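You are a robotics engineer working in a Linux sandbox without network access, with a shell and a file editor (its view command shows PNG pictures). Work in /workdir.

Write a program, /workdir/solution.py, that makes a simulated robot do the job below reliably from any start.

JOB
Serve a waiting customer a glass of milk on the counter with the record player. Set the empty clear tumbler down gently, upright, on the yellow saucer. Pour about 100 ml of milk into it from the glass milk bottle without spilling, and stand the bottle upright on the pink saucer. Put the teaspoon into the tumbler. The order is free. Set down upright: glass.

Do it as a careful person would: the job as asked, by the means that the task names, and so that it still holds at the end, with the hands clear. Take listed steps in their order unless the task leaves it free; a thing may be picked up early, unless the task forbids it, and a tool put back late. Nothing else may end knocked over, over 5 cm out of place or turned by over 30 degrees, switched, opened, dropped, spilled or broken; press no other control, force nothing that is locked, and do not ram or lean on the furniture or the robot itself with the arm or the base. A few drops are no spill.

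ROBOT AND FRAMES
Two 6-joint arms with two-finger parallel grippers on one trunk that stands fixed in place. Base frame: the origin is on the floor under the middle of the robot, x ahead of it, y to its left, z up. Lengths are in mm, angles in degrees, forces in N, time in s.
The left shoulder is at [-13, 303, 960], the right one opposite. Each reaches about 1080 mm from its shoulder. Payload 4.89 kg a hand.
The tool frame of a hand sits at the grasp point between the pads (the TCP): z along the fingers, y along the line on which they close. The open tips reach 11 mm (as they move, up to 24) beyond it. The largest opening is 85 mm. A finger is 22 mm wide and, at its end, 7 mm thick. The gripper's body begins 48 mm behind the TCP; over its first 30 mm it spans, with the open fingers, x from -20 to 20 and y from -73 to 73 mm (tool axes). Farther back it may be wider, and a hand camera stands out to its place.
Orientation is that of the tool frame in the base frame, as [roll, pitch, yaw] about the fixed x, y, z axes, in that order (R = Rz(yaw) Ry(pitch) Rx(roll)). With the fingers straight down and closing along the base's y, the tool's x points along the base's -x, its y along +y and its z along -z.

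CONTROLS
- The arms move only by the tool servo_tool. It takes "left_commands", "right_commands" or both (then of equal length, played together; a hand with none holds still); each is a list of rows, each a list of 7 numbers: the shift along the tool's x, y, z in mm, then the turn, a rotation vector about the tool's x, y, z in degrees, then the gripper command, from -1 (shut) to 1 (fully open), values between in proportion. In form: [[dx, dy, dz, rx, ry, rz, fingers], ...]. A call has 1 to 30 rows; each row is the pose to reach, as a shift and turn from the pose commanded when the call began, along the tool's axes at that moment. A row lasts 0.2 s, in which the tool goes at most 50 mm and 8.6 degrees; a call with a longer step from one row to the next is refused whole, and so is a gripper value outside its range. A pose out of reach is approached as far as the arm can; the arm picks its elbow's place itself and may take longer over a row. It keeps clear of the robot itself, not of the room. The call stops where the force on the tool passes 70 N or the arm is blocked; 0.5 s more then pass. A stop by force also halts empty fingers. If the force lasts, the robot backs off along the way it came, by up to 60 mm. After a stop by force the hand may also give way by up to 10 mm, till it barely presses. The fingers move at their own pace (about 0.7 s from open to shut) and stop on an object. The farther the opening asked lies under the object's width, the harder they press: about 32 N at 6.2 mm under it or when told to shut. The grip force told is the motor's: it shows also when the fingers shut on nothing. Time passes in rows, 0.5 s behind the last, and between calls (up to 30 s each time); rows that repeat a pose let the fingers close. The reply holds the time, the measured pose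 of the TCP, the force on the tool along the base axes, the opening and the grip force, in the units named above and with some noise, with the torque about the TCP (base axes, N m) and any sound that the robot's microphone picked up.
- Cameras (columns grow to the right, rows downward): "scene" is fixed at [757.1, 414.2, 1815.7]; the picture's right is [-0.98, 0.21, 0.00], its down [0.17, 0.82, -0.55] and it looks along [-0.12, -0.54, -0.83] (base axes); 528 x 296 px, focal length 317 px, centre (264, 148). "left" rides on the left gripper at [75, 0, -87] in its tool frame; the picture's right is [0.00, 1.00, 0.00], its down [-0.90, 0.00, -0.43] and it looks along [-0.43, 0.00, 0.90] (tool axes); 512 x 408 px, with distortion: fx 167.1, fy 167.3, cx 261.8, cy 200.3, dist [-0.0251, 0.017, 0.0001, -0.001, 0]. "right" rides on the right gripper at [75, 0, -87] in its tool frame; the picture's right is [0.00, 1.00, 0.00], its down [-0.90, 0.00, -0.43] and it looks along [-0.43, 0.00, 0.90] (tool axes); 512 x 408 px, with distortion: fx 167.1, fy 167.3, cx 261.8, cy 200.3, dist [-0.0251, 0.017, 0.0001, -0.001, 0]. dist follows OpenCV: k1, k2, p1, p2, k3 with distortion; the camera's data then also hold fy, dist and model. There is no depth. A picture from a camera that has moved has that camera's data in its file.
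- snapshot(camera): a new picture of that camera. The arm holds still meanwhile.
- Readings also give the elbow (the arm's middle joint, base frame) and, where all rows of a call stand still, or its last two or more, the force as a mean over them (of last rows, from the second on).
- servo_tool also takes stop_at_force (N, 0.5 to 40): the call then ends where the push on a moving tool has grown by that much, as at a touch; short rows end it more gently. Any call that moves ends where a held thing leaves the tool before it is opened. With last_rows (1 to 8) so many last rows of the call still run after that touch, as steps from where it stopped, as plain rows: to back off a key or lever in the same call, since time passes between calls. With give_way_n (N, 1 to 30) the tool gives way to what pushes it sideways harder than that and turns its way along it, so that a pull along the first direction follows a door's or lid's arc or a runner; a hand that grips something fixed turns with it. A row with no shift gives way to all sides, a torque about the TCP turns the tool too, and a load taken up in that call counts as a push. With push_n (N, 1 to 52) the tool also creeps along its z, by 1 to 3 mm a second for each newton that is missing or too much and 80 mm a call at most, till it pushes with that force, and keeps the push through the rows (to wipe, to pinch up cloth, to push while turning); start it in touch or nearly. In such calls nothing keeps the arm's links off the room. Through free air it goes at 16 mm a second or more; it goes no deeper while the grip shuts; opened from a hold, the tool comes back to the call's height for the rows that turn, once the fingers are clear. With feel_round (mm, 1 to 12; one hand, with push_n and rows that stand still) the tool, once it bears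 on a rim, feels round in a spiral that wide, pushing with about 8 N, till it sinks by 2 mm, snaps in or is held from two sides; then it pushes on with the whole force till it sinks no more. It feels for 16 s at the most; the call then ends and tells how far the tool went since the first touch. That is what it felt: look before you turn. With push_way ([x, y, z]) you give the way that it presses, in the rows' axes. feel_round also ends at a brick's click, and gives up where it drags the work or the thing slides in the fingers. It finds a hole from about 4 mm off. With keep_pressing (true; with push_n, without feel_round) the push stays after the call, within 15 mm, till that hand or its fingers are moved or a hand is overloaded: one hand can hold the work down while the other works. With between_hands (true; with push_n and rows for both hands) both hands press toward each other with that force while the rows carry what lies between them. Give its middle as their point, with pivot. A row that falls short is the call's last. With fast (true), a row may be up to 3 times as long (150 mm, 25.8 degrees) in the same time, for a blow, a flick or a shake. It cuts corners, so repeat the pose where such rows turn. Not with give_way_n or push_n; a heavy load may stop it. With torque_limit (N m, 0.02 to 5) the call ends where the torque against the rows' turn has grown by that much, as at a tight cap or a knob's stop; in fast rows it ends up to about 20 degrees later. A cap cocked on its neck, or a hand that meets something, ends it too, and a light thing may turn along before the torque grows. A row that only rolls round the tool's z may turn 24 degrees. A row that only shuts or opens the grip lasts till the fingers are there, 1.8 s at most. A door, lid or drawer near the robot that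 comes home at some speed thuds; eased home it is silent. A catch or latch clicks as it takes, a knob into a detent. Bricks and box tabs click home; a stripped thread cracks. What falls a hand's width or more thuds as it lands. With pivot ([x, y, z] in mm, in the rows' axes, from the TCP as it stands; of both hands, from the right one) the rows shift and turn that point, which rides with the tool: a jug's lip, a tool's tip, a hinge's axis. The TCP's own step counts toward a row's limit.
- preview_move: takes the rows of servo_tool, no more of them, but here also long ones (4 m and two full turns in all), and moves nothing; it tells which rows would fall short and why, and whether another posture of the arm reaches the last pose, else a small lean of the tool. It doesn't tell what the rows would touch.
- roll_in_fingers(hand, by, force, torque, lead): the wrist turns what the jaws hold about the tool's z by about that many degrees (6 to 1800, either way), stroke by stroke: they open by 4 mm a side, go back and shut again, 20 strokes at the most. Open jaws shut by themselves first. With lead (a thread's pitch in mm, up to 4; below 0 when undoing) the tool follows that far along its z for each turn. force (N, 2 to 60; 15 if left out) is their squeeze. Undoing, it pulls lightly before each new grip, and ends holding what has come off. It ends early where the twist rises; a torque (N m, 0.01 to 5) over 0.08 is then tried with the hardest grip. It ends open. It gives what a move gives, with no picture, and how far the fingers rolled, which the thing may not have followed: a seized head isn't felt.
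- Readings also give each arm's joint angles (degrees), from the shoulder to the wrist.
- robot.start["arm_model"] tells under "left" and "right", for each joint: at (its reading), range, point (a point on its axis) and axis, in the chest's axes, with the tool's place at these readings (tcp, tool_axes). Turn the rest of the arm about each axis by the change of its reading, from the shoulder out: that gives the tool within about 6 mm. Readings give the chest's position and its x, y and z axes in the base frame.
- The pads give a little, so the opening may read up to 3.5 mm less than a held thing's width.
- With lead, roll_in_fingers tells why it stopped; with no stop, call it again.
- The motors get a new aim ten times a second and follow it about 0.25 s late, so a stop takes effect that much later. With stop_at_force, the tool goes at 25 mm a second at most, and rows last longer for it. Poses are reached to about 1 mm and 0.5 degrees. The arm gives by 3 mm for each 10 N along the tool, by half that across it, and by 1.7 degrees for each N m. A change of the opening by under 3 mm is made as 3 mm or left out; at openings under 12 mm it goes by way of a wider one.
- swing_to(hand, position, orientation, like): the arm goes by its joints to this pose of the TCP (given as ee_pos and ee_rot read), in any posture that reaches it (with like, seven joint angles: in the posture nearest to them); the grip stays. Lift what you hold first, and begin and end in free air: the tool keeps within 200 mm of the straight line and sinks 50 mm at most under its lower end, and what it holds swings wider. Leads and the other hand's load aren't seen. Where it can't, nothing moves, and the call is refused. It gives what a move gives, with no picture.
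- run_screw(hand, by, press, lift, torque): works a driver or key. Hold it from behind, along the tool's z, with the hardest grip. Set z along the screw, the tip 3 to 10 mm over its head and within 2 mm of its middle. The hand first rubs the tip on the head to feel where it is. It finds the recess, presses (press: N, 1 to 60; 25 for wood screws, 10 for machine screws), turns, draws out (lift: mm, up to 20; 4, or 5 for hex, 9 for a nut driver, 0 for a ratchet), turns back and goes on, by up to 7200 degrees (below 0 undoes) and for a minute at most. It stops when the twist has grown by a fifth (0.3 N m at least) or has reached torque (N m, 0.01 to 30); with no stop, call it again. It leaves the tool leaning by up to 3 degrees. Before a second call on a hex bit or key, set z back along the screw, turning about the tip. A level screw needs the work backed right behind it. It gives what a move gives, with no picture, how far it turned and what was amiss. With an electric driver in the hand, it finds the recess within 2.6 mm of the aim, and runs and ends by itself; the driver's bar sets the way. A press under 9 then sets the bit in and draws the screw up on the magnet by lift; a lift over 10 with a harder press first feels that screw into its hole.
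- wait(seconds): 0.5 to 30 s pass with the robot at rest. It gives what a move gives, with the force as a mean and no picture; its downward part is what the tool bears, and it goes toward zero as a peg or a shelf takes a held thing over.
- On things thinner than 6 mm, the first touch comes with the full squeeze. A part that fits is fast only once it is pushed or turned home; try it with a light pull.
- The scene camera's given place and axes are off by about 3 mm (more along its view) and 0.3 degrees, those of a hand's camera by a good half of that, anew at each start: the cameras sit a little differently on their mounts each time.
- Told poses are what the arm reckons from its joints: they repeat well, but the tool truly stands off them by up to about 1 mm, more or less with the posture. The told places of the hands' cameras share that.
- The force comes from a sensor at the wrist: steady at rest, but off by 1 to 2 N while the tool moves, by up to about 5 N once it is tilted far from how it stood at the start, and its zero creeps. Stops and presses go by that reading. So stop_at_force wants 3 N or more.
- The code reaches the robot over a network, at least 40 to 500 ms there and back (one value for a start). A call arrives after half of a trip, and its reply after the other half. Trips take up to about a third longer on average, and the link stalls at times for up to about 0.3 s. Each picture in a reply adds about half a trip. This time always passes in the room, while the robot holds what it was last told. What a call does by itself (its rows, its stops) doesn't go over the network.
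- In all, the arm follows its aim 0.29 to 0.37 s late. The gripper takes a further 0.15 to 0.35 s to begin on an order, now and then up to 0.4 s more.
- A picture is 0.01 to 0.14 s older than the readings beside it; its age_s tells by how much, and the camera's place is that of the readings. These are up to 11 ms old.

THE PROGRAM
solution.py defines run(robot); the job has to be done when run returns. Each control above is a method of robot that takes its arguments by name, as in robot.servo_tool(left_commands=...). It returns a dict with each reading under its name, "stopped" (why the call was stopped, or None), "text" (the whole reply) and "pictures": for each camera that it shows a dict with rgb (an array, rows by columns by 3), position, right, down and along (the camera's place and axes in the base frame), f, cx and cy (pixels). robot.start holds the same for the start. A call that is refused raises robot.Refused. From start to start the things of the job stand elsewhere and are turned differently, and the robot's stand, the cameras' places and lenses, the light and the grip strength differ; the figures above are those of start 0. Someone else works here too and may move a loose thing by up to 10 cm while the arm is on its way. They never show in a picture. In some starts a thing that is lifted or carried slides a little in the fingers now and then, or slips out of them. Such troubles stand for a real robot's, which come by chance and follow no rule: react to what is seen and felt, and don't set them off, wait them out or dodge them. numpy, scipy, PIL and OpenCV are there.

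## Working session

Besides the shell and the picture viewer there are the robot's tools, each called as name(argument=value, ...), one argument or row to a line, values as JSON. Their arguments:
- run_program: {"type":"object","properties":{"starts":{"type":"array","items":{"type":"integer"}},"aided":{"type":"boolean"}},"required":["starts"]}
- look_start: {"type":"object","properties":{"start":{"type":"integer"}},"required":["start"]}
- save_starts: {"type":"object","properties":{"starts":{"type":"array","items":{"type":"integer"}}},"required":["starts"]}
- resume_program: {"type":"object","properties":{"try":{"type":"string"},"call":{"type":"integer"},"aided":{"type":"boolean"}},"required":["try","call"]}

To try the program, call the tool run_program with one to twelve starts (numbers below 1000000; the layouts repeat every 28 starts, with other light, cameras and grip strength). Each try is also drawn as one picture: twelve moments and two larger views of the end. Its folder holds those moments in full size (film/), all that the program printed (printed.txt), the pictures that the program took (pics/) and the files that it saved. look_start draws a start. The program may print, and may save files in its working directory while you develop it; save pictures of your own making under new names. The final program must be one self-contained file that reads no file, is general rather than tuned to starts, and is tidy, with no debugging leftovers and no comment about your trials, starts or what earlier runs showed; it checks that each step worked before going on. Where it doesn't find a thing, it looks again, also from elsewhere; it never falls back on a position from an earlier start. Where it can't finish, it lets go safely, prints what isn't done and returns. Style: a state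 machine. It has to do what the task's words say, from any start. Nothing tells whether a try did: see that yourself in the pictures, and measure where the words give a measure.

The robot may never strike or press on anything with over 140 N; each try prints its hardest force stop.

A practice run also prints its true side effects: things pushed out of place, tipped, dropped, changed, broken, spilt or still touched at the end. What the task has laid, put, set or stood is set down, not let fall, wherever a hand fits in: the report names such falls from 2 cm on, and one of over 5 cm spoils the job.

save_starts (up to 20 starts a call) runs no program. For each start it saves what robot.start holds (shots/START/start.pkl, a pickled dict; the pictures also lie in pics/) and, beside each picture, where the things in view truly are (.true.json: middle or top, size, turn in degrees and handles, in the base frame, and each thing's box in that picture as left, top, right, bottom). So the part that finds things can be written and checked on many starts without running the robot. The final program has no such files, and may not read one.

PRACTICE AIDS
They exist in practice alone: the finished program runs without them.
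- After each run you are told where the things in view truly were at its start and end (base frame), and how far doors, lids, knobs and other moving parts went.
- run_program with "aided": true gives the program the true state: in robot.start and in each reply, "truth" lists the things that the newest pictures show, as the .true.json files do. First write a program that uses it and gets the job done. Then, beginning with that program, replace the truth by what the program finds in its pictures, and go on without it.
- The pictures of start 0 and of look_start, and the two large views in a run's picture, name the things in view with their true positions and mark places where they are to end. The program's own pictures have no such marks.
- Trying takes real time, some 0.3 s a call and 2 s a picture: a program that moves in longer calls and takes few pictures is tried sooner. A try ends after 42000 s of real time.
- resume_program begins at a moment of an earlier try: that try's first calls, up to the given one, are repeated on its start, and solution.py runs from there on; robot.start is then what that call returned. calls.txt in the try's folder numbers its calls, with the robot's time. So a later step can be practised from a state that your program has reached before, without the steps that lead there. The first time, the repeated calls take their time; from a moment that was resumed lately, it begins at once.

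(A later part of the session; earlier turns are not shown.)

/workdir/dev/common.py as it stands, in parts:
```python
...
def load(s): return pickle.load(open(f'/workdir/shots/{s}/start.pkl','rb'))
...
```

```bash
cd /workdir/dev; cat aid.py logwrap.py; cat t_tilt.py; cat data.py; cat exp_pour.py
```

```text
_sure=sure
def sure(what,score,share=1.0):
    ok=_sure(what,score,share); print('    score',what,round(float(score),2),share if share!=1 else '','' if ok else 'REJECTED'); return ok
TRUE_NAMES={'glass':'glass','bottle':'milk bottle','spoon':'teaspoon'}
class Aided(Job):
    def truth(s,name,near):
        for n,k,r in s.robot.log[::-1][:8]:
            if n in ('snapshot','start') and 'truth' in r:
                th=sorted([t for t in r['truth'] if t['name']==TRUE_NAMES.get(name,'saucer')],key=lambda t:apart(t['centre'],near))
                if th: return th[0]
    def say(s,*a): print('[%d %s %.0fs]'%(len(s.robot.log)-1,s.robot.calls,s.right.reply['clock']),*a,flush=True)
    def err(s,name):
        T=s.things[name]; p=middle_of(T) if name=='spoon' else T.p; t=s.truth(name,p)
        return '%s %s'%(name,p.round(0))+(' err %s'%(p-t['centre'])[:2].round(1) if t else '')
    def look(s,*cams):
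        s.robot.note('look',dict(state=[f.function for f in inspect.stack()[1:7]],things={k:tuple(v) for k,v in s.things.items()},load=tuple(s.load) if s.load else None,
            as_taken=tuple(s.as_taken) if s.as_taken else None,milk=s.milk,counter=(*s.counter.origin[:2],s.counter.yaw) if s.counter else None,right=s.right.reply,left=s.left.reply))
        return Job.look(s,*cams)
    def find_again(s,name,views):
        off=Job.find_again(s,name,views); s.say('  again off %.1f'%off,s.err(name)); return off
    def see_load(s,view):
        off=Job.see_load(s,view); T=thing_at(s.load,s.right.pose); c=T.p+{'glass':45,'bottle':87.5,'spoon':70}[s.load.name]*T.R[:,2]; t=s.truth(s.load.name,c)
        s.say('  load',s.load.name,'slide',s.slide.round(1),'w',s.right.opening,'err %s'%(s.right.pose.R.T@(c-t['centre'])).round(1) if t else ''); return off
    def gauge(s,view):
        Job.gauge(s,view); s.say('  gauge milk %.1f full %s kept %.1f'%(s.milk,s.full,s.kept),'bottle',milk_in('bottle',view,thing_at(s.load,s.right.pose)),'glass',milk_in('glass',view,s.things['glass']) if s.milk else None)
    def tip(s,pour,content,keep):
        s.say('  tip',pour,content,keep); return Job.tip(s,pour,content,keep)
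def _traced(n):
    def state(s):
        s.say(n.upper()); r=getattr(Job,n)(s)
        if n=='survey': s.say('  counter',s.counter.origin.round(1),round(s.counter.yaw,2),' | '.join(s.err(k) for k in s.things))
        return r
    state.__name__=n; return state
for _n in 'find_room survey take_glass place_glass take_bottle pour place_bottle take_spoon place_spoon check_spoon recover give_up finish'.split(): setattr(Aided,_n,_traced(_n))
def run(robot):
    np.set_printoptions(suppress=True,linewidth=200)
    robot=Logged(robot)
    robot.job=Aided(robot)
    try: robot.job.run()
    finally: robot.save()


# ======== development wrapper
import pickle,inspect
class Logged:
    def __init__(s,robot):
        s._r=robot; s.start=robot.start; s.Refused=robot.Refused; s.log=[('start',{},robot.start)]; s.job=None; s.calls=0; s.last={}; s.rel=None
    def __getattr__(s,n):
        f=getattr(s._r,n)
        def g(**kw):
            r=f(**kw); s.calls+=1; s.log.append((n,kw,r)); s.watch(r); return r
        return g
    def watch(s,r):
        if 'right_ee_pos' not in r: return
        st=[f.function for f in inspect.stack()[2:8] if f.function not in('g','play','move','run','<genexpr>','<listcomp>')]
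        snd=[l for l in r['text'].split('\n') if 'sound' in l or 'hear' in l]
        if snd: print('  SOUND',len(s.log)-1,snd,st)
        if r.get('stopped') and 'stop_at_force' not in s.log[-1][1]: print('  STOP',len(s.log)-1,r['stopped'],st)
        if 'truth' not in r: return
        held=s.job.load.name if s.job and s.job.load else None
        if not held: s.rel=None
        for t in r['truth']:
            nm={'glass':'glass','milk bottle':'bottle','teaspoon':'spoon','saucer':'saucer'}.get(t['name'])
            if not nm: continue
            c=np.array(t['centre'],float)
            if nm=='saucer': nm+=str(min([k[6:] for k in s.last if k[:6]=='saucer' and np.linalg.norm(s.last[k]-c)<110] or [len([k for k in s.last if k[:6]=='saucer'])],key=lambda k:np.linalg.norm(s.last.get('saucer%s'%k,c)-c)))
            if nm==held:
                R=Rotation.from_euler('xyz',r['right_ee_rot'],degrees=True).as_matrix(); q=R.T@(c-r['right_ee_pos'])
                th=thing_at(s.job.load,Pose(np.array(r['right_ee_pos']),R)); dt=t['tilt']-np.degrees(np.arccos(np.clip(th.R[2,2],-1,1))) if nm!='spoon' else 0
                if s.rel is None or np.linalg.norm(q-s.rel[0])>2.5 or abs(dt-s.rel[1])>2.5: print('  INHAND',len(s.log)-1,r['clock'],nm,q.round(1),round(dt,1),r['right_grip_width'],st); s.rel=(q,dt)
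            elif nm in s.last and np.linalg.norm(s.last[nm]-c)>3: print('  MOVED',len(s.log)-1,r['clock'],nm,s.last[nm],c,t['tilt'],r['right_ee_pos'],st)
            s.last[nm]=c
    def note(s,tag,data=None): s.log.append(('note',{'tag':tag},data))
    def save(s): pickle.dump(s.log,open('log.pkl','wb'))
from data import *
np.set_printoptions(precision=1,suppress=True,linewidth=220)
def level(view,glass):
    levels=np.arange(8,64,.25); shape=Outline('glass',view,np.tile(glass.p,(len(levels),1)),UP)
    px,ac,vis=trace(view,shape.points(np.linspace(-3.1,3.1,64),levels[:,None],2.0))
    edge=(sample(milk_slope(view),px)*ac).sum(-1)*vis
    s=edge.sum(1)/np.maximum(vis.sum(1),16); k=s.argmax()
    return float(ml_up_to('glass',levels[k])),s[k],vis[k].sum()
for run in sys.argv[1:]:
    ls=looks(run); tl=[l for l in ls if l.state[0] in('_tip','tip')]; j=tl[0].job(); g=j.things['glass']; tr=tl[0].pose('glass'); v=tl[0].views()[0]
    f=find_round('glass',[v],tl[0].counter,j.things,g.p)
    print(run,'prog',(g.p-tr.p),'refined',f and (f.p-tr.p),'%.2f'%SCORES[-1])
    rows=[[level(l.views()[0],x) for x in (g,tr,f or g)] for l in tl[3:]]
    for k in range(3): print('  ',' '.join('%4.0f'%r[k][0] for r in rows))
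    print('  ',' '.join('%4.2f'%r[2][1] for r in rows)); print('  ',' '.join('%4d'%r[2][2] for r in rows))
    l=ls[-1]; v=l.views()[0]; print('   viewpoint',[np.round(level(v,x),2) for x in (g,tr,f or g)])
import pickle,glob,os,re,sys,time
for f in sorted(glob.glob('/workdir/dev/src/*.py')): exec(open(f).read())
OFF={2:(50,0),3:(0,-50),4:(50,0),6:(0,50),11:(0,50),12:(50,-50),16:(0,-50),19:(50,0),21:(0,-50),22:(0,-50),23:(0,50),24:(0,-50),26:(50,-50),27:(50,0)}
def true_counter(s):
    s%=28
    if s==20: o=turn(UP,-45)@[560,370,0]; return Counter(o[0],o[1],-45)
    a=OFF.get(s,(0,0)); return Counter(560+a[0],70+a[1],0)
class Fake:
    Refused=RuntimeError
    def __init__(s,st): s.start=st
NAMES={'glass':'glass','milk bottle':'bottle','teaspoon':'spoon'}
def runs(pat='*'):
    return [os.path.basename(os.path.dirname(p)).replace('start','') for p in sorted(glob.glob(f'/workdir/runs/{pat}/log.pkl')) if int(os.path.basename(os.path.dirname(p))[:3])>=6]
class Look:
    def job(s):
        j=Job(Fake(s.start)); j.right.reply=s.note['right']; j.left.reply=s.note['left']; j.counter=s.counter
        j.things={k:Pose(*v) for k,v in s.note['things'].items()}; j.load=Load(*s.note['load']) if s.note['load'] else None
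        j.right.camera_shift,j.left.camera_shift=s.shifts
        if s.note.get('as_taken'): j.as_taken=Load(*s.note['as_taken'])
        j.milk=s.note.get('milk',0)
        return j
    def views(s):
        j=s.job(); return [j.view(c,p) for c,p in s.pics]
    def pose(s,n):
        t=s.truth.get(n)
        if t is None: return None
        return lying(t['centre'],t['yaw']+180) if n=='spoon' else standing(at(t['centre'],t['foot_top_z'][0]))
def looks(run):
    log=pickle.load(open(f'/workdir/runs/{run.replace("_","_start")}/log.pkl','rb')); s=int(run.split('_')[1]); c=true_counter(s); out=[]; tr={}
    j=Job(Fake(log[0][2])); shifts=[camera_shift(j.view(h.name,log[0][2]['pictures'][h.name]),h.pose) for h in (j.right,j.left)]
    for i,(n,k,r) in enumerate(log):
        if n=='note':
            if k['tag']!='look': continue
            L=Look(); L.run=run; L.i=i+1; L.note=r; L.state=[x for x in r['state'] if x not in('run','look','<module>','state')]; L.pics=[]; L.counter=c; L.start=log[0][2]; L.truth=tr; L.shifts=shifts; out.append(L); continue
        for t in r.get('truth',[]):
            if t['name'] in NAMES: tr={**tr,NAMES[t['name']]:t}
            if t['name']=='saucer':
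                near=[x for x in SAUCERS if x in tr and apart(tr[x]['centre'],t['centre'])<110]; near.sort(key=lambda x:apart(tr[x]['centre'],t['centre']))
                tr={**tr,(near[0] if near else 'pink saucer' if c.to_own(t['centre'])[1]>-50 else 'yellow saucer'):t}
        if n=='snapshot' and out: out[-1].pics.append((k['camera'],r['pictures'][k['camera']])); out[-1].truth=tr
    return out
def survey(run):
    ls=looks(run); o=[]
    for l in ls:
        if l.state[0]!='survey': break
        o.append(l)
    return [v for l in o for v in l.views()],o[-1]
def vis(v,sc=1.0):
    im=np.clip(v.rgb[:,:,::-1]*(160/np.percentile(v.rgb,80)),0,255).astype(np.uint8)
    return cv2.resize(im,None,fx=sc,fy=sc,interpolation=cv2.INTER_CUBIC)
def dots(im,v,P,col,sc=1.0):
    for u in (v.project(np.reshape(P,(-1,3)))[0]+.5)*sc-.5:
        if 0<=u[0]<im.shape[1]-1 and 0<=u[1]<im.shape[0]-1: im[int(round(u[1])),int(round(u[0]))]=col
def sheet(ims,n,path='/workdir/dev/a.png'):
    h=max(i.shape[0] for i in ims); w=max(i.shape[1] for i in ims)
    ims=[np.pad(i,((0,h-i.shape[0]),(0,w-i.shape[1]),(0,0))) for i in ims]
    while len(ims)%n: ims.append(ims[0]*0)
    cv2.imwrite(path,np.vstack([np.hstack(ims[i:i+n]) for i in range(0,len(ims),n)]))
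def label(im,t): cv2.putText(im,t,(4,14),0,0.45,(0,255,0),1); return im
SCORES=[]
_sure=sure
def sure(what,score,share=1.0):
    SCORES.append(score); return _sure(what,score,share)

def _tip(s,pour,content,keep):
    s.say('  tip',pour,content,keep)
    hand,glass,load=s.right,s.things['glass'],s.load
    brimming,last=tilt_keeping(content+HOLDBACK_ML),tilt_keeping(keep)
    def turn_to(tilt,step,rise=0.0):
        now=np.degrees(np.arccos(np.clip(thing_at(load,hand.pose).R[2,2],-1,1)))
        tilts=np.linspace(now,tilt,int(abs(tilt-now)/step)+2)
        hand.move(*[shifted(pour_pose(load,glass,pour,t),rise*UP) for t in tilts[1:]],step=25.0)
    turn_to(brimming-8,4.0); s.see_load(*s.look('right')); load=s.load; s.kept=keep
    turn_to(brimming-2,1.0)
    for t in np.arange(brimming-2,last+0.1,0.5):
        turn_to(t,0.3); v,=s.look('right'); s.say('  step %.2f'%t,'model %.0f'%(content-kept_at(t)),'glass',milk_in('glass',v,glass))
    for _ in range(3):
        hand.wait(1.0); v,=s.look('right'); s.say('  wait','glass',milk_in('glass',v,glass))
    turn_to(last-4,2.0); v,=s.look('right'); s.say('  back','glass',milk_in('glass',v,glass))
    hand.wait(1.0); v,=s.look('right'); s.say('  back','glass',milk_in('glass',v,glass))
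    turn_to(0,4.0)
Aided.tip=_tip
Aided.place_bottle=lambda s:None if s.kept<MOST_ML else Job.place_bottle(s)
Job.poured=lambda s:s.kept<MOST_ML
_sure2=sure
def sure(what,score,share=1.0): return _sure(what,score,share)
```

```bash
cd /workdir/dev; export OMP_NUM_THREADS=1 OPENBLAS_NUM_THREADS=1; python t_tilt.py 011_6 011_9 011_10 011_11 011_12 011_22; for s in 6 9 10 11 12 22; do echo == $s; grep -E "tip|step|gauge|wait|back" ../runs/011_start$s/printed.txt | awk '{$1="";$2=""; print}' | cut -c1-100 | tr '\n' ';' | cut -c1-1800; echo; done; ls ../runs/011_start6
```

```text
011_6 prog [ 0.8 -0.7  0. ] refined [ 0.6 -0.2  0. ] 0.58
     15   13   13   33   27   23   20   21   36   45   46   53   68   74   78   93   99  101  106  103  104
     45   14   15   36   26   28   22   25   37   45   48   57   70   75   80   94  101  104  107  106  106
     43  168   13   33   27   25   20   22   36   44   46   55   68   74   79   93  100  102  106  105  105
   0.09 0.07 0.07 0.13 0.30 0.28 0.36 0.35 0.40 0.32 0.36 0.41 0.44 0.41 0.39 0.41 0.47 0.49 0.50 0.41 0.40
     31   45   27   30   28   28   27   26   29   29   30   30   32   32   33   34   35   35   36   37   37
   viewpoint [array([101.9,   0.5,  64. ]), array([101.9,   0.5,  64. ]), array([101.1,   0.5,  64. ])]
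011_9 prog [-2.7  2.6  0. ] refined [-1.3  1.3  0. ] 0.66
     39   57   42   58   29    5   24   33   59   36   67   68   84   94  110   98  111  112  124  121  120
      5    5    5   58   45   27   16   28   45   46   60   55   76   88  101   97  111  110  116  119  119
    118  134  121    5   26  131   15   30   52   52   61   56   77   88   76   94  116  112  117  121  120
   0.06 0.05 0.06 0.11 0.16 0.17 0.20 0.21 0.19 0.18 0.25 0.23 0.28 0.33 0.22 0.27 0.28 0.36 0.37 0.33 0.32
     41   44   42   28   31   43   29   31   33   33   33   33   35   37   35   37   40   39   40   42   41
   viewpoint [array([119.5,   0.5,  64. ]), array([113.3,   0.5,  64. ]), array([116.4,   0.5,  64. ])]
011_10 prog [-0.5 -0.2  0. ] refined None 0.41
     12   18   17   13   16   24   29   32   48   69   68   76   87   95  106  110  118  130  134  134  139  136
     20   16   14   10   14   22   27   30   47   68   67   74   85   94  105  108  116  128  132  134  138  134
     12   18   17   13   16   24   29   32   48   69   68   76   87   95  106  110  118  130  134  134  139  136
   0.05 0.09 0.19 0.16 0.24 0.32 0.31 0.35 0.34 0.36 0.35 0.45 0.46 0.38 0.35 0.32 0.47 0.44 0.45 0.45 0.44 0.35
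     23   23   24   22   22   23   24   23   26   28   29   29   30   30   33   33   33   35   35   35   37   36
   viewpoint [array([132. ,   0.5,  64. ]), array([131.2,   0.5,  64. ]), array([132. ,   0.5,  64. ])]
011_11 prog [-1.1 -3.2  0. ] refined None 0.51
     58   55   68   33   27   11   10   34   44   46   48   60   68   74   84   97  106  112  117  113  113
    130  147  146   32   18   46    5   26   35   37   58   56   60   69   83   95  104  108  112  111  111
     58   55   68   33   27   11   10   34   44   46   48   60   68   74   84   97  106  112  117  113  113
   0.11 0.13 0.10 0.18 0.25 0.27 0.24 0.31 0.30 0.33 0.35 0.48 0.37 0.31 0.31 0.32 0.31 0.36 0.36 0.35 0.34
     35   35   36   31   31   29   28   30   30   32   32   32   34   34   36   36   37   37   38   39   40
   viewpoint [array([108. ,   0.5,  64. ]), array([101.9,   0.5,  64. ]), array([108. ,   0.5,  64. ])]
011_12 prog [0.4 1.4 0. ] refined None 0.47
     63   67   68   13   13   62   36   25   33   48   54   55   70   76   98  103  106  115  115  117  116
    157  145  149   12   43   26   54   26   25   54   58   55   71   77   97  103  110  114  115  118  116
     63   67   68   13   13   62   36   25   33   48   54   55   70   76   98  103  106  115  115  117  116
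   0.11 0.07 0.10 0.12 0.27 0.21 0.27 0.35 0.36 0.43 0.41 0.33 0.41 0.29 0.36 0.38 0.34 0.45 0.40 0.49 0.49
     32   32   32   27   26   32   28   26   27   29   29   29   31   31   33   35   35   35   35   38   37
   viewpoint [array([111.8,   0.4,  64. ]), array([114.9,   0.4,  64. ]), array([111.8,   0.4,  64. ])]
011_22 prog [-1.4  0.7  0. ] refined [-0.2  1.   0. ] 0.56
     73   51   53   34   15   30   37   33   45   59   62   65   80   94   96  110  115  118  122  128  128
     14  170  166   31    9   39   34   29   37   57   59   63   76   90   93  108  112  116  124  125  125
     44   48   22   30   11   26   33   29   42   55   59   61   82   90   93  107  112  116  119  126  125
   0.03 0.03 0.04 0.19 0.15 0.17 0.24 0.23 0.17 0.25 0.29 0.25 0.18 0.33 0.24 0.28 0.31 0.30 0.28 0.23 0.23
     29   31   28   29   25   27   28   26   30   30   30   31   33   33   33   35   35   37   37   38   38
   viewpoint [array([121.8,   0.5,  64. ]), array([119.5,   0.5,  64. ]), array([121.1,   0.5,  64. ])]
== 6
  99s] gauge milk 0.0 full 246.29595530291857 kept 520.0 bottle 246.29595530291857 glass None;  99s] tip Pour(yaw=np.float64(24.025896096764548), side=1) 246.29595530291857 148.29595530291857;  106.9 bottle [-12. -0.6 2.1] -0.2 77.8 ['turn_to', '_tip', 'pour', 'state'];  112s] step 77.35 model -63 glass None;  114s] step 77.85 model -53 glass None;  117s] step 78.35 model -44 glass None;  119s] step 78.85 model -34 glass None;  121s] step 79.35 model -25 glass None;  124s] step 79.85 model -16 glass None;  126s] step 80.35 model -6 glass None;  128s] step 80.85 model 3 glass None;  130s] step 81.35 model 12 glass None;  133s] step 81.85 model 22 glass None;  135s] step 82.35 model 31 glass None;  137s] step 82.85 model 40 glass None;  140s] step 83.35 model 49 glass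 None;  142s] step 83.85 model 58 glass None;  144s] step 84.35 model 66 glass None;  146s] step 84.85 model 75 glass None;  149s] step 85.35 model 84 glass None;  151s] step 85.85 model 92 glass 93.57355377110869;  153s] wait glass None;  156s] wait glass 103.40438688519102;  158s] wait glass 105.68897377982282;  161s] back glass None;  163s] back glass None;  172s] gauge milk 99.9 full 246.29595530291857 kept 148.3 bottle 150.20739874976198 glass 101.88465;

== 9
  83s] gauge milk 0.0 full 258.44508314297286 kept 520.0 bottle 258.44508314297286 glass None;  83s] tip Pour(yaw=np.float64(12.894980974463305), side=-1) 258.44508314297286 160.44508314297286;  94s] step 76.71 model -63 glass None;  96s] step 77.21 model -54 glass None;  97s] step 77.71 model -44 glass None;  98s] step 78.21 model -34 glass None;  100s] step 78.71 model -25 glass None;  102s] step 79.21 model -16 glass None;  103s] step 79.71 model -6 glass None;  105s] step 80.21 model 3 glass None;  106s] step 80.71 model 13 glass None;  108s] step 81.21 model 22 glass None;  109s] step 81.71 model 31 glass None;  111s] step 82.21 model 40 glass None;  112s] step 82.71 model 49 glass None;  114s] step 83.21 model 58 glass None;  115s] step 83.71 model 67 glass None;  116s] step 84.21 model 76 glass 95.07869850168571;  118s] step 84.71 model 85 glass None;  120s] step 85.21 model 93 glass None;  122s] wait glass None;  123s] wait glass None;  125s] wait glass None;  126s] back glass None;  128s] back glass None;  136s] gauge milk 118.7 full 258.44508314297286 kept 160.4 bottle 160.14759425526094 glass 118.7482;

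== 10
  85s] gauge milk 0.0 full 225.311098124643 kept 520.0 bottle 225.311098124643 glass None;  85s] tip Pour(yaw=np.float64(19.256637694491154), side=1) 225.311098124643 127.311098124643;  97s] step 78.47 model -63 glass None;  98s] step 78.97 model -53 glass None;  101s] step 79.47 model -44 glass None;  102s] step 79.97 model -34 glass None;  104s] step 80.47 model -25 glass None;  106s] step 80.97 model -16 glass None;  108s] step 81.47 model -6 glass None;  110s] step 81.97 model 3 glass None;  111s] step 82.47 model 12 glass None;  113s] step 82.97 model 21 glass None;  115s] step 83.47 model 30 glass None;  117s] step 83.97 model 39 glass None;  119s] step 84.47 model 47 glass None;  121s] step 84.97 model 56 glass 75.71775520632683;  123s] step 85.47 model 65 glass None;  124s] step 85.97 model 73 glass None;  126s] step 86.47 model 81 glass None;  128s] step 86.97 model 89 glass None;  130s] step 87.47 model 97 glass 117.97471124361064;  132s] wait glass 128.8651687639683;  134s] wait glass 132.0008947097589;  136s] wait glass 135.14738776170427;  138s] back glass 138.30466230394705;  141s] back glass 135.93569507066897;  148s] gauge milk 132.0 full 225.311098124643 kept 127.3 bottle 122.59574456782045 glass 132.000894;

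== 11
  82s] gauge milk 0.0 full 315.8773238414113 kept 520.0 bottle 315.8773238414113 glass None;  82s] tip Pour(yaw=np.float64(26.69929643800524), side=1) 315.8773238414113 217.87732384141128;  92.3 bottle [ 1.4 -0.2 2.1] 0.2 79.2 ['turn_to', '_tip', 'pour', 'state'];  92s] step 73.69 model -63 glass None;  94s] step 74.19 model -53 glass None;  95s] step 74.69 model -44 glass None;  96s] step 75.19 model -35 glass None;  98s] step 75.69 model -25 glass None;  99s] step 76.19 model -15 glass None;  101s] step 76.69 model -6 glass None;  102s] step 77.19 model 4 glass None;  104s] step 77.69 model 13 glass None;  105s] step 78.19 model 23 glass None;  106s] step 78.69 model 32 glass None;  108s] step 79.19 model 42 glass None;  109s] step 79.69 model 51 glass 48.929615298498994;  111s] step 80.19 model 60 glass 60.40414529951015;  112s] step 80.69 model 70 glass None;  113s] step 81.19 model 79 glass None;  115s] step 81.69 model 88 glass None;  116s] step 82.19 model 97 glass None;  118s] wait glass None;  119s] wait glass None;  121s] wait glass 117.20184546463454;  123s] back glass None;  124s] back glass None;  131s] gauge milk 103.0 full 315.8773238414113 kept 217.9 bottle 213.16197028458873 glass 107.97954;

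== 12
  81s] gauge milk 0.0 full 259.5495493102505 kept 520.0 bottle 259.5495493102505 glass None;  81s] tip Pour(yaw=np.float64(11.117972825652537), side=1) 259.5495493102505 161.54954931025048;  92s] step 76.65 model -63 glass None;  94s] step 77.15 model -54 glass None;  95s] step 77.65 model -44 glass None;  97s] step 78.15 model -34 glass None;  98s] step 78.65 model -25 glass None;  100s] step 79.15 model -16 glass None;  102s] step 79.65 model -6 glass None;  104s] step 80.15 model 3 glass None;  105s] step 80.65 model 13 glass None;  107s] step 81.15 model 22 glass None;  108s] step 81.65 model 31 glass None;  110s] step 82.15 model 40 glass None;  112s] step 82.65 model 49 glass None;  113s] step 83.15 model 58 glass None;  115s] step 83.65 model 67 glass None;  117s] step 84.15 model 76 glass None;  118s] step 84.65 model 85 glass None;  120s] step 85.15 model 93 glass 102.6441874765878;  122s] wait glass None;  124s] wait glass 114.88725927175118;  126s] wait glass 114.88725927175118;  127s] back glass 117.97471124361064;  129s] back glass 116.42964835950073;  136s] gauge milk 105.3 full 259.5495493102505 kept 161.5 bottle 171.19225592803758 glass 112.57868;

== 22
  83s] gauge milk 0.0 full 294.8924666631357 kept 520.0 bottle 294.8924666631357 glass None;  83s] tip Pour(yaw=np.float64(0.8086639426689857), side=-1) 294.8924666631357 196.89246666313568;  94s] step 74.79 model -63 glass None;  96s] step 75.29 model -54 glass None;  98s] step 75.79 model -44 glass None;  99s] step 76.29 model -35 glass None;  101s] step 76.79 model -25 glass None;  103s] step 77.29 model -15 glass None;  105s] step 77.79 model -6 glass None;  106s] step 78.29 model 4 glass None;  108s] step 78.79 model 13 glass None;  110s] step 79.29 model 23 glass None;  112s] step 79.79 model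 32 glass None;  113s] step 80.29 model 41 glass None;  115s] step 80.79 model 51 glass None;  117s] step 81.29 model 60 glass None;  119s] step 81.79 model 69 glass None;  121s] step 82.29 model 78 glass None;  122s] step 82.79 model 87 glass None;  124s] step 83.29 model 96 glass None;  126s] wait glass None;  128s] wait glass None;  130s] wait glass None;  132s] back glass None;  134s] back glass None;  142s] gauge milk 121.8 full 294.8924666631357 kept 196.9 bottle 168.98332359348223 glass 121.84907;

calls.txt
film
film.png
log.pkl
pics
printed.txt
solution.py
```

```bash
cd /workdir/runs; for d in 00[678]_* 010_* 011_*; do echo == $d; grep -E "INHAND|MOVED|SOUND|STOP" $d/printed.txt | cut -c1-150 | awk '{print}' | head -24; done 2>/dev/null | cut -c1-140 | head -230
```

```text
== 006_start0
== 007_start0
  INHAND 24 23.9 glass [16.3  0.2 20.4] -0.0 70.4 ['grasp_and_lift', 'take_glass']
  INHAND 46 57.0 bottle [ 0.3 -0.3  3.1] -0.1 79.2 ['grasp_and_lift', 'take_bottle']
  INHAND 159 222.1 spoon [53.6  0.2 17.5] 0 8.4 ['grasp_and_lift', 'take_spoon']
  INHAND 169 235.1 spoon [62.5  4.9 25.9] 0 0.0 ['feel_toward', 'place_spoon']
== 007_start1
  MOVED 19 20.4 glass [ 969. -247.  945.] [ 977. -185.  945.] 0 [918.5, -247.4, 1032.1] ['travel', 'line_up', 'take_glass']
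  MOVED 22 22.0 glass [ 977. -185.  945.] [ 982. -148.  945.] 0 [918.2, -247.0, 1032.1] ['set_opening', 'line_up', 'take_glass']
  INHAND 28 30.8 glass [36.1 -3.2 36.7] 2.0 70.1 ['grasp_and_lift', 'take_glass']
  INHAND 50 63.7 bottle [-0.7  0.3  1.9] -0.1 78.7 ['grasp_and_lift', 'take_bottle']
  MOVED 150 233.1 spoon [ 672. -195.  907.] [ 671. -185.  907.] 3 [618.5, -202.2, 927.0] ['set_opening', 'grasp_and_lift', 'take_spoon']
== 007_start2
  INHAND 24 25.0 glass [16.8  1.  20.1] -0.1 70.0 ['grasp_and_lift', 'take_glass']
  INHAND 46 59.0 bottle [-0.8 -1.   3.1] -0.1 78.4 ['grasp_and_lift', 'take_bottle']
  INHAND 47 64.4 bottle [-11.1  -0.8   2.6] 3.9 77.5 ['travel', 'pour']
  INHAND 52 70.7 bottle [-10.4  -0.4   2.5] 0.1 77.5 ['tip', 'pour']
  INHAND 109 153.1 bottle [-11.1  -0.8   2.9] 2.9 77.5 ['tip', 'pour']
  INHAND 113 161.1 bottle [-10.2  -0.2   2.7] -0.2 77.5 ['tip', 'pour']
  INHAND 126 184.2 bottle [-10.3  -0.5   2.9] 3.0 77.5 ['tip', 'pour']
  INHAND 130 192.9 bottle [-17.6  -0.2   3.1] 4.8 77.5 ['travel', 'put_on', 'place_bottle']
  INHAND 139 201.0 bottle [-18.5   0.3   6.1] 2.8 85.2 ['set_opening', 'put_down', 'put_on', 'place_bottle']
== 008_start14
  INHAND 24 27.1 glass [10.5 -0.3 39.3] 0.8 71.0 ['grasp_and_lift', 'take_glass']
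  INHAND 46 65.1 bottle [-0.5  0.   4. ] -0.0 79.4 ['grasp_and_lift', 'take_bottle']
  INHAND 133 197.1 bottle [-3.3  0.1  3.5] -0.3 85.1 ['set_opening', 'put_down', 'put_on', 'place_bottle']
  INHAND 148 223.7 spoon [43.8 -0.6 17.6] 0 9.3 ['grasp_and_lift', 'take_spoon']
  INHAND 156 240.0 spoon [43.3 -4.7 22.7] 0 0.0 ['feel_toward', 'place_spoon']
== 008_start2
  INHAND 24 25.0 glass [16.6  0.6 20.1] 0.7 70.0 ['grasp_and_lift', 'take_glass']
  INHAND 46 57.9 bottle [-0.3 -0.5  3.3] -0.1 79.2 ['grasp_and_lift', 'take_bottle']
  INHAND 92 120.1 bottle [-2.   0.6  1.8] 0.1 78.9 ['tip', 'pour', '<module>']
  INHAND 161 231.6 spoon [43.1 -0.3 17.4] 0 8.8 ['grasp_and_lift', 'take_spoon']
  INHAND 170 252.0 spoon [40.6 -0.4 20.9] 0 0.0 ['feel_toward', 'place_spoon']
  INHAND 173 253.9 spoon [43.6  6.2 21.3] 0 29.9 ['set_opening', 'place_spoon', '<module>']
== 008_start20
  INHAND 24 25.2 glass [17.6 -0.9 19.6] -0.0 71.4 ['grasp_and_lift', 'take_glass']
  INHAND 46 57.0 bottle [-0.   0.7  3.8] -0.0 79.2 ['grasp_and_lift', 'take_bottle']
  INHAND 148 211.5 spoon [44.6  0.1 17.3] 0 9.4 ['grasp_and_lift', 'take_spoon']
  INHAND 159 231.4 spoon [49.9  0.2 21.7] 0 30.0 ['set_opening', 'place_spoon', '<module>']
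== 008_start22
  INHAND 24 26.6 glass [16.6 -0.  20.2] -0.0 69.6 ['grasp_and_lift', 'take_glass']
  INHAND 27 29.6 glass [19.4  0.1 16.4] 2.8 69.6 ['travel', 'put_on', 'place_glass']
  INHAND 39 41.7 glass [22.5 -0.2 15.4] -0.0 84.8 ['set_opening', 'put_down', 'put_on', 'place_glass']
  INHAND 51 60.6 bottle [0.2 0.5 3.4] -0.0 77.6 ['grasp_and_lift', 'take_bottle']
  INHAND 57 69.0 bottle [-44.7   6.   16.1] -11.2 77.1 ['tip', 'pour']
  MOVED 60 71.0 glass [ 772. -283.  950.] [ 772. -292.  954.] 10 [763.2, -237.1, 1048.2] ['tip', 'pour']
  MOVED 62 73.7 glass [ 772. -292.  953.] [ 772. -297.  951.] 3 [763.2, -240.9, 1043.5] ['weigh', 'tip', 'pour', '<module>']
  MOVED 62 73.7 saucer0 [ 775. -282.  907.] [ 775. -291.  907.] 0 [763.2, -240.9, 1043.5] ['weigh', 'tip', 'pour', '<module>']
  MOVED 133 168.4 glass [ 780. -298.  958.] [ 781. -301.  957.] 24 [763.6, -250.3, 1037.0] ['tip', 'pour', '<module>']
  MOVED 135 171.1 glass [ 781. -301.  957.] [ 784. -310.  954.] 9 [763.6, -250.2, 1037.0] ['weigh', 'tip', 'pour', '<module>']
  INHAND 144 188.9 bottle [-45.9   5.5  16.1] 11.8 77.1 ['tip', 'pour']
  INHAND 145 191.1 bottle [-42.9   7.1  20. ] 15.8 77.6 ['pour', '<module>']
== 008_start3
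  INHAND 24 28.7 glass [15.8  0.2 19.9] -0.1 70.7 ['grasp_and_lift', 'take_glass']
  INHAND 46 65.9 bottle [-0.9 -0.1  1.7] -0.1 79.2 ['grasp_and_lift', 'take_bottle']
  INHAND 156 255.2 spoon [44.4 -0.5 16.9] 0 9.2 ['grasp_and_lift', 'take_spoon']
  INHAND 167 276.8 spoon [50.   0.2 22.5] 0 29.5 ['set_opening', 'place_spoon', '<module>']
== 008_start4
  INHAND 24 22.6 glass [17.   1.2 19.8] 0.0 71.1 ['grasp_and_lift', 'take_glass']
  INHAND 46 53.7 bottle [-0.8 -0.7  3.4] -0.0 79.2 ['grasp_and_lift', 'take_bottle']
  INHAND 133 177.3 bottle [-2.9  0.3  2.3] 0.9 85.3 ['set_opening', 'put_down', 'put_on', 'place_bottle']
  INHAND 148 203.6 spoon [42.8  3.  44.6] 0 0.0 ['grasp_and_lift', 'take_spoon']
== 008_start5
  INHAND 24 29.7 glass [16.3  0.2 20.7] -0.1 71.0 ['grasp_and_lift', 'take_glass']
  INHAND 46 67.4 bottle [-13.6  -0.3   4.7] 0.0 78.8 ['grasp_and_lift', 'take_bottle']
== 008_start8
  INHAND 24 24.1 glass [17.5 -0.5 19.4] -0.2 69.9 ['grasp_and_lift', 'take_glass']
  INHAND 27 26.7 glass [ 64.8 -69.9  37.3] 7.8 30.7 ['travel', 'put_on', 'place_glass']
== 010_start10
  MOVED 19 27.3 glass [ 855. -140.  945.] [ 827. -189.  945.] 0 [803.7, -149.2, 1032.8] ['travel', 'line_up', 'take', 'take_glass']
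  MOVED 22 29.4 glass [ 827. -189.  945.] [ 819. -202.  945.] 0 [803.6, -149.0, 1032.8] ['set_opening', 'line_up', 'take', 'take_glass', 'st
  INHAND 29 41.0 glass [15.9  0.3 21.1] -0.0 69.6 ['take', 'take_glass', 'state']
  INHAND 55 81.3 bottle [-0.7 -0.7  1.4] -0.2 77.7 ['take', 'take_bottle', 'state']
  INHAND 82 145.0 bottle [-2.1  2.2  4.5] 1.7 85.0 ['set_opening', 'put_down', 'put_on', 'place_bottle', 'state']
  INHAND 100 178.9 spoon [43.8 -0.2 16.9] 0 8.8 ['take', 'take_spoon', 'state']
  INHAND 108 199.1 spoon [43.5  0.7 10.8] 0 8.8 ['feel_toward', 'place_spoon', 'state']
  INHAND 109 200.5 spoon [47.9  0.3 16.8] 0 30.4 ['set_opening', 'place_spoon', 'state']
== 010_start18
  INHAND 25 36.4 glass [16.2  0.  20.9] -0.1 70.5 ['take', 'take_glass', 'state']
  INHAND 51 77.1 bottle [-12.   -0.6   4.1] -0.2 78.8 ['take', 'take_bottle', 'state']
  MOVED 93 164.9 spoon [ 835. -231.  907.] [ 765. -221.  907.] 13 [803.8, -204.7, 947.5] ['take', 'take_spoon', 'state']
  INHAND 126 221.2 spoon [40.6 -0.5 17.2] 0 8.8 ['take', 'take_spoon', 'state']
  INHAND 134 241.7 spoon [39.4  2.5 17.9] 0 2.9 ['feel_toward', 'place_spoon', 'state']
  INHAND 135 243.1 spoon [41.5  2.1 24.1] 0 29.9 ['set_opening', 'place_spoon', 'state']
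== 010_start22
  INHAND 25 38.2 glass [18.1  0.8 19. ] -0.1 69.6 ['take', 'take_glass', 'state']
  INHAND 54 78.8 bottle [-0.4  0.3  0.6] -0.2 78.0 ['take', 'take_bottle', 'state']
  MOVED 96 161.1 spoon [ 614. -405.  907.] [ 650. -326.  907.] 18 [594.4, -365.1, 948.0] ['take', 'take_spoon', 'state']
  STOP 132 stopped in row 5 (right hand): the held thing left the tool; the commanded pose is now the measured one ['take', 'take_spoon', 's
  INHAND 132 218.6 spoon [ 32.5 -32.7  44.8] 0 0.0 ['take', 'take_spoon', 'state']
  INHAND 166 271.6 spoon [37.9  0.6 17.2] 0 8.8 ['take', 'take_spoon', 'state']
  INHAND 175 293.2 spoon [43.8 -0.5 23.3] 0 29.5 ['set_opening', 'place_spoon', 'state']
== 010_start5
  INHAND 25 41.5 glass [17.8  0.3 19.8] -0.2 71.0 ['take', 'take_glass', 'state']
  INHAND 51 87.4 bottle [-30.3   0.1   9.5] 0.6 78.8 ['take', 'take_bottle', 'state']
  INHAND 92 160.5 bottle [-0.8  0.1  1.8] -0.0 77.7 ['take', 'take_bottle', 'state']
  INHAND 95 169.3 bottle [-5.6 -0.   1.9] 0.8 77.7 ['travel', 'face_glass', 'pour', 'state']
  INHAND 108 211.1 bottle [-8.8 -0.8  0.9] -0.6 77.7 ['travel', 'pour', 'state']
  INHAND 116 218.5 bottle [-9.2 -0.8  0.9] 3.7 77.7 ['travel', 'carry_over', 'put_on', 'place_bottle']
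  INHAND 124 232.0 bottle [-9.5 -3.8  2.8] 4.7 85.1 ['set_opening', 'put_down', 'put_on', 'place_bottle', 'state']
  MOVED 125 234.4 bottle [654. 116. 995.] [648. 114. 996.] 6 [594.9, 74.3, 1024.7] ['put_down', 'put_on', 'place_bottle', 'state']
  MOVED 125 234.4 saucer1 [656. 120. 907.] [650. 119. 907.] 0 [594.9, 74.3, 1024.7] ['put_down', 'put_on', 'place_bottle', 'state']
  MOVED 141 267.7 spoon [ 614. -323.  907.] [ 615. -320.  908.] 22 [577.4, -308.4, 926.3] ['set_opening', 'take', 'take_spoon', 'state']
  INHAND 142 269.7 spoon [39.6 -2.6 13.6] 0 3.0 ['take', 'take_spoon', 'state']
== 010_start6
  INHAND 25 41.8 glass [13.1  0.7 13.6] 0.0 69.1 ['take', 'take_glass', 'state']
  INHAND 51 86.6 bottle [-0.  -0.8  0.6] -0.3 77.8 ['take', 'take_bottle', 'state']
  INHAND 66 132.1 bottle [0.1 0.2 1. ] 2.9 77.8 ['turn_to', 'tip', 'tip', 'pour']
  INHAND 67 134.3 bottle [ 0.2 -0.7  0.3] -0.5 77.8 ['travel', 'pour', 'state']
  INHAND 96 188.9 spoon [43.2  0.8 18. ] 0 8.6 ['take', 'take_spoon', 'state']
== 010_start7
  MOVED 19 27.0 glass [ 867. -261.  945.] [ 954. -292.  946.] 0 [816.7, -260.1, 1031.8] ['travel', 'line_up', 'take', 'take_glass']
  INHAND 29 41.8 glass [13.3 -0.2 20.6] 0.9 69.9 ['take', 'take_glass', 'state']
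  INHAND 55 81.5 bottle [ 0.2 -0.1 -0.1] -0.3 78.0 ['take', 'take_bottle', 'state']
  INHAND 70 123.2 bottle [-1.2 -0.   0.9] 2.8 77.5 ['turn_to', 'tip', 'tip', 'pour']
  INHAND 71 125.2 bottle [-1.1  0.   1. ] -2.3 77.5 ['travel', 'pour', 'state']
  INHAND 74 130.2 bottle [-4.2  0.9  1.2] 0.9 77.5 ['travel', 'carry_over', 'put_on', 'place_bottle']
  INHAND 100 173.6 spoon [48.5 -0.9 18. ] 0 9.2 ['take', 'take_spoon', 'state']
  INHAND 108 191.7 spoon [49.5 -0.2 13. ] 0 8.9 ['feel_toward', 'place_spoon', 'state']
  INHAND 109 193.3 spoon [58.3 -1.6 12.6] 0 29.7 ['set_opening', 'place_spoon', 'state']
== 010_start8
  MOVED 19 25.6 glass [ 766. -255.  945.] [ 713. -252.  945.] 0 [713.5, -251.8, 1032.2] ['travel', 'line_up', 'take', 'take_glass']
  INHAND 29 38.7 glass [14.9 -0.5 21.4] -0.1 70.7 ['take', 'take_glass', 'state']
  STOP 32 stopped in row 5 (right hand): the held thing left the tool; the commanded pose is now the measured one ['travel', 'carry_over', '
  INHAND 32 41.6 glass [112.5  20.7  13.3] 85.5 0.0 ['travel', 'carry_over', 'put_on', 'place_glass']
  MOVED 32 41.6 saucer0 [ 786. -116.  907.] [ 789. -112.  907.] 0 [767.4, -141.5, 1015.3] ['travel', 'carry_over', 'put_on', 'place_glass']
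  MOVED 33 43.2 glass [ 686. -136.  934.] [ 642. -147.  933.] 87 [767.4, -141.5, 1015.2] ['set_opening', 'withdraw', 'recover', 'state']
  MOVED 34 45.3 glass [ 642. -147.  933.] [ 656. -140.  933.] 87 [730.4, -149.5, 1061.7] ['withdraw', 'recover', 'state']
== 010_start9
  INHAND 25 33.5 glass [14.1 -0.4 22.9] -0.4 70.9 ['take', 'take_glass', 'state']
  INHAND 51 70.6 bottle [-0.3  0.8  1.8] -0.3 77.6 ['take', 'take_bottle', 'state']
  INHAND 54 78.3 bottle [-0.1  0.8  2.6] 2.7 77.6 ['travel', 'face_glass', 'pour', 'state']
  INHAND 57 84.9 bottle [-0.2 -0.7  2.7] 0.1 77.6 ['turn_to', 'tip', 'tip', 'pour']
  INHAND 78 130.6 bottle [-2.2  1.3 -0.3] 1.7 85.2 ['set_opening', 'put_down', 'put_on', 'place_bottle', 'state']
  INHAND 96 161.0 spoon [44.2 -0.5 17.4] 0 8.8 ['take', 'take_spoon', 'state']
  INHAND 104 180.2 spoon [41.4 -1.  12. ] 0 8.8 ['feel_toward', 'place_spoon', 'state']
  INHAND 105 181.7 spoon [43.  -0.3 19.3] 0 29.6 ['set_opening', 'place_spoon', 'state']
== 011_start10
  INHAND 25 38.3 glass [15.4  0.5 21.2] -0.2 70.0 ['take', 'take_glass', 'state']
  INHAND 51 79.5 bottle [-1.  -0.4  1.5] -0.0 78.0 ['take', 'take_bottle', 'state']
== 011_start11
  INHAND 28 37.7 glass [17.1  1.3 20.4] -0.2 70.9 ['take', 'take_glass', 'state']
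  INHAND 54 76.6 bottle [-0.8 -1.7  2. ] -0.2 79.2 ['take', 'take_bottle', 'state']
  INHAND 64 92.3 bottle [ 1.4 -0.2  2.1] 0.2 79.2 ['turn_to', '_tip', 'pour', 'state']
== 011_start12
  INHAND 25 38.0 glass [16.8 -0.5 19.6] -0.1 70.7 ['take', 'take_glass', 'state']
  INHAND 51 76.7 bottle [ 0.2 -0.1  0.6] -0.3 79.1 ['take', 'take_bottle', 'state']
== 011_start22
  INHAND 25 38.5 glass [16.9  0.5 20.6] -0.3 69.6 ['take', 'take_glass', 'state']
  INHAND 54 80.2 bottle [ 0.6 -0.1  0.2] -0.3 77.6 ['take', 'take_bottle', 'state']
== 011_start6
  MOVED 19 31.3 glass [ 809. -121.  945.] [ 833. -175.  945.] 0 [758.3, -131.1, 1032.2] ['travel', 'line_up', 'take', 'take_glass']
  MOVED 22 33.8 glass [ 833. -175.  945.] [ 839. -188.  945.] 0 [758.2, -130.9, 1032.2] ['set_opening', 'line_up', 'take', 'take_glass', 'st
  INHAND 29 46.5 glass [16.8  0.2 19.6] -0.0 70.6 ['take', 'take_glass', 'state']
  INHAND 55 93.5 bottle [ 0.  -0.2  2.4] -0.1 77.8 ['take', 'take_bottle', 'state']
  INHAND 58 99.4 bottle [-12.1  -0.1   2.6] 3.0 77.8 ['travel', 'face_glass', 'pour', 'state']
  INHAND 61 106.9 bottle [-12.   -0.6   2.1] -0.2 77.8 ['turn_to', '_tip', 'pour', 'state']
  INHAND 135 171.8 bottle [-15.8  -0.6   3.1] 0.9 77.8 ['travel', 'pour', 'state']
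== 011_start9
  INHAND 25 35.1 glass [14.6 -0.7 22.4] -0.2 70.9 ['take', 'take_glass', 'state']
  INHAND 51 72.3 bottle [0.1 0.1 2.3] -0.1 77.6 ['take', 'take_bottle', 'state']
```

```bash
cd /workdir/runs; cat 008_start8/printed.txt | cut -c1-200 | tail -12; ls 008_start8/film; cd ../dev; cat > t23.py <<'E'
import pickle,sys
for run in ['008_start8','010_start8']:
    log=pickle.load(open(f'/workdir/runs/{run}/log.pkl','rb'))
    for i,(n,k,r) in enumerate(log):
        if n=='note' or not(22<=i<=36) or 'right_ee_pos' not in r: continue
        g=[t for t in r.get('truth',[]) if t['name']=='glass']; s=[t['centre'] for t in r.get('truth',[]) if t['name']=='saucer']
        print(run,i,n,r['clock'],r['right_ee_pos'],r['right_grip_width'],len(k.get('right_commands',[])),g and (g[0]['centre'],g[0]['tilt']),s,r['stopped'])
E
python t23.py
```

```text
  INHAND 24 24.1 glass [17.5 -0.5 19.4] -0.2 69.9 ['grasp_and_lift', 'take_glass']
  INHAND 27 26.7 glass [ 64.8 -69.9  37.3] 7.8 30.7 ['travel', 'put_on', 'place_glass']
place_glass: a move was stopped: stopped in row 8 (right hand): the held thing left the tool; the commanded pose is now the measured one
Not done: the tumbler isn't on the yellow saucer; only 0 ml of milk are poured; the bottle isn't on the pink saucer; the teaspoon isn't in the tumbler
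008_start8 22 servo_tool 20.1 [766.9, -254.5, 971.2] 85.1 7 ([766.0, -255.0, 945.0], 0) [[786.0, -116.0, 907.0], [652.0, 142.0, 907.0]] None
008_start8 23 servo_tool 22.2 [766.9, -254.8, 971.2] 69.9 1 ([766.0, -255.0, 945.0], 0) [[786.0, -116.0, 907.0], [652.0, 142.0, 907.0]] None
008_start8 24 servo_tool 24.1 [757.9, -256.5, 999.1] 69.9 5 ([757.0, -257.0, 973.0], 0) [[786.0, -116.0, 907.0], [652.0, 142.0, 907.0]] None
008_start8 27 servo_tool 26.7 [752.9, -129.9, 1018.9] 30.7 10 ([743.0, -204.0, 949.0], 8) [[786.0, -114.0, 907.0], [652.0, 142.0, 907.0]] stopped in row 8 (right hand): the held thing left the tool; the commanded pose is now the measured one
010_start8 22 servo_tool 27.4 [713.4, -251.9, 1032.4] 85.1 1 ([713.0, -252.0, 945.0], 0) [[786.0, -116.0, 907.0], [652.0, 142.0, 907.0]] None
010_start8 23 servo_tool 28.9 [660.3, -256.4, 1032.2] 85.1 3 ([713.0, -252.0, 945.0], 0) [[786.0, -116.0, 907.0], [652.0, 142.0, 907.0]] None
010_start8 26 servo_tool 30.7 [660.0, -255.2, 1032.1] 85.1 2 ([713.0, -252.0, 945.0], 0) [[786.0, -116.0, 907.0], [652.0, 142.0, 907.0]] None
010_start8 27 servo_tool 34.7 [710.5, -251.2, 971.5] 85.1 16 ([713.0, -252.0, 945.0], 0) [[786.0, -116.0, 907.0], [652.0, 142.0, 907.0]] None
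010_start8 28 servo_tool 36.9 [710.5, -251.5, 971.6] 70.7 1 ([713.0, -252.0, 945.0], 0) [[786.0, -116.0, 907.0], [652.0, 142.0, 907.0]] None
010_start8 29 servo_tool 38.7 [702.7, -253.7, 999.0] 70.7 5 ([705.0, -254.0, 973.0], 0) [[786.0, -116.0, 907.0], [652.0, 142.0, 907.0]] None
010_start8 32 servo_tool 41.6 [767.4, -141.5, 1015.3] 0.0 7 ([686.0, -136.0, 934.0], 86) [[789.0, -112.0, 907.0], [652.0, 142.0, 907.0]] stopped in row 5 (right hand): the held thing left the tool; the commanded pose is now the measured one
010_start8 33 servo_tool 43.2 [767.4, -141.5, 1015.2] 20.0 1 ([642.0, -147.0, 933.0], 87) [[789.0, -112.0, 907.0], [652.0, 142.0, 907.0]] None
010_start8 34 servo_tool 45.3 [730.4, -149.5, 1061.7] 20.0 6 ([656.0, -140.0, 933.0], 87) [[789.0, -112.0, 907.0], [652.0, 142.0, 907.0]] None
010_start8 35 servo_tool 46.9 [729.7, -149.6, 1170.1] 20.0 4 ([656.0, -140.0, 933.0], 87) [[789.0, -112.0, 907.0], [652.0, 142.0, 907.0]] None
010_start8 36 servo_tool 48.7 [729.7, -149.5, 1170.1] 84.7 1 ([656.0, -140.0, 933.0], 87) [[789.0, -112.0, 907.0], [652.0, 142.0, 907.0]] Nonels: cannot access '008_start8/film': No such file or directory
```

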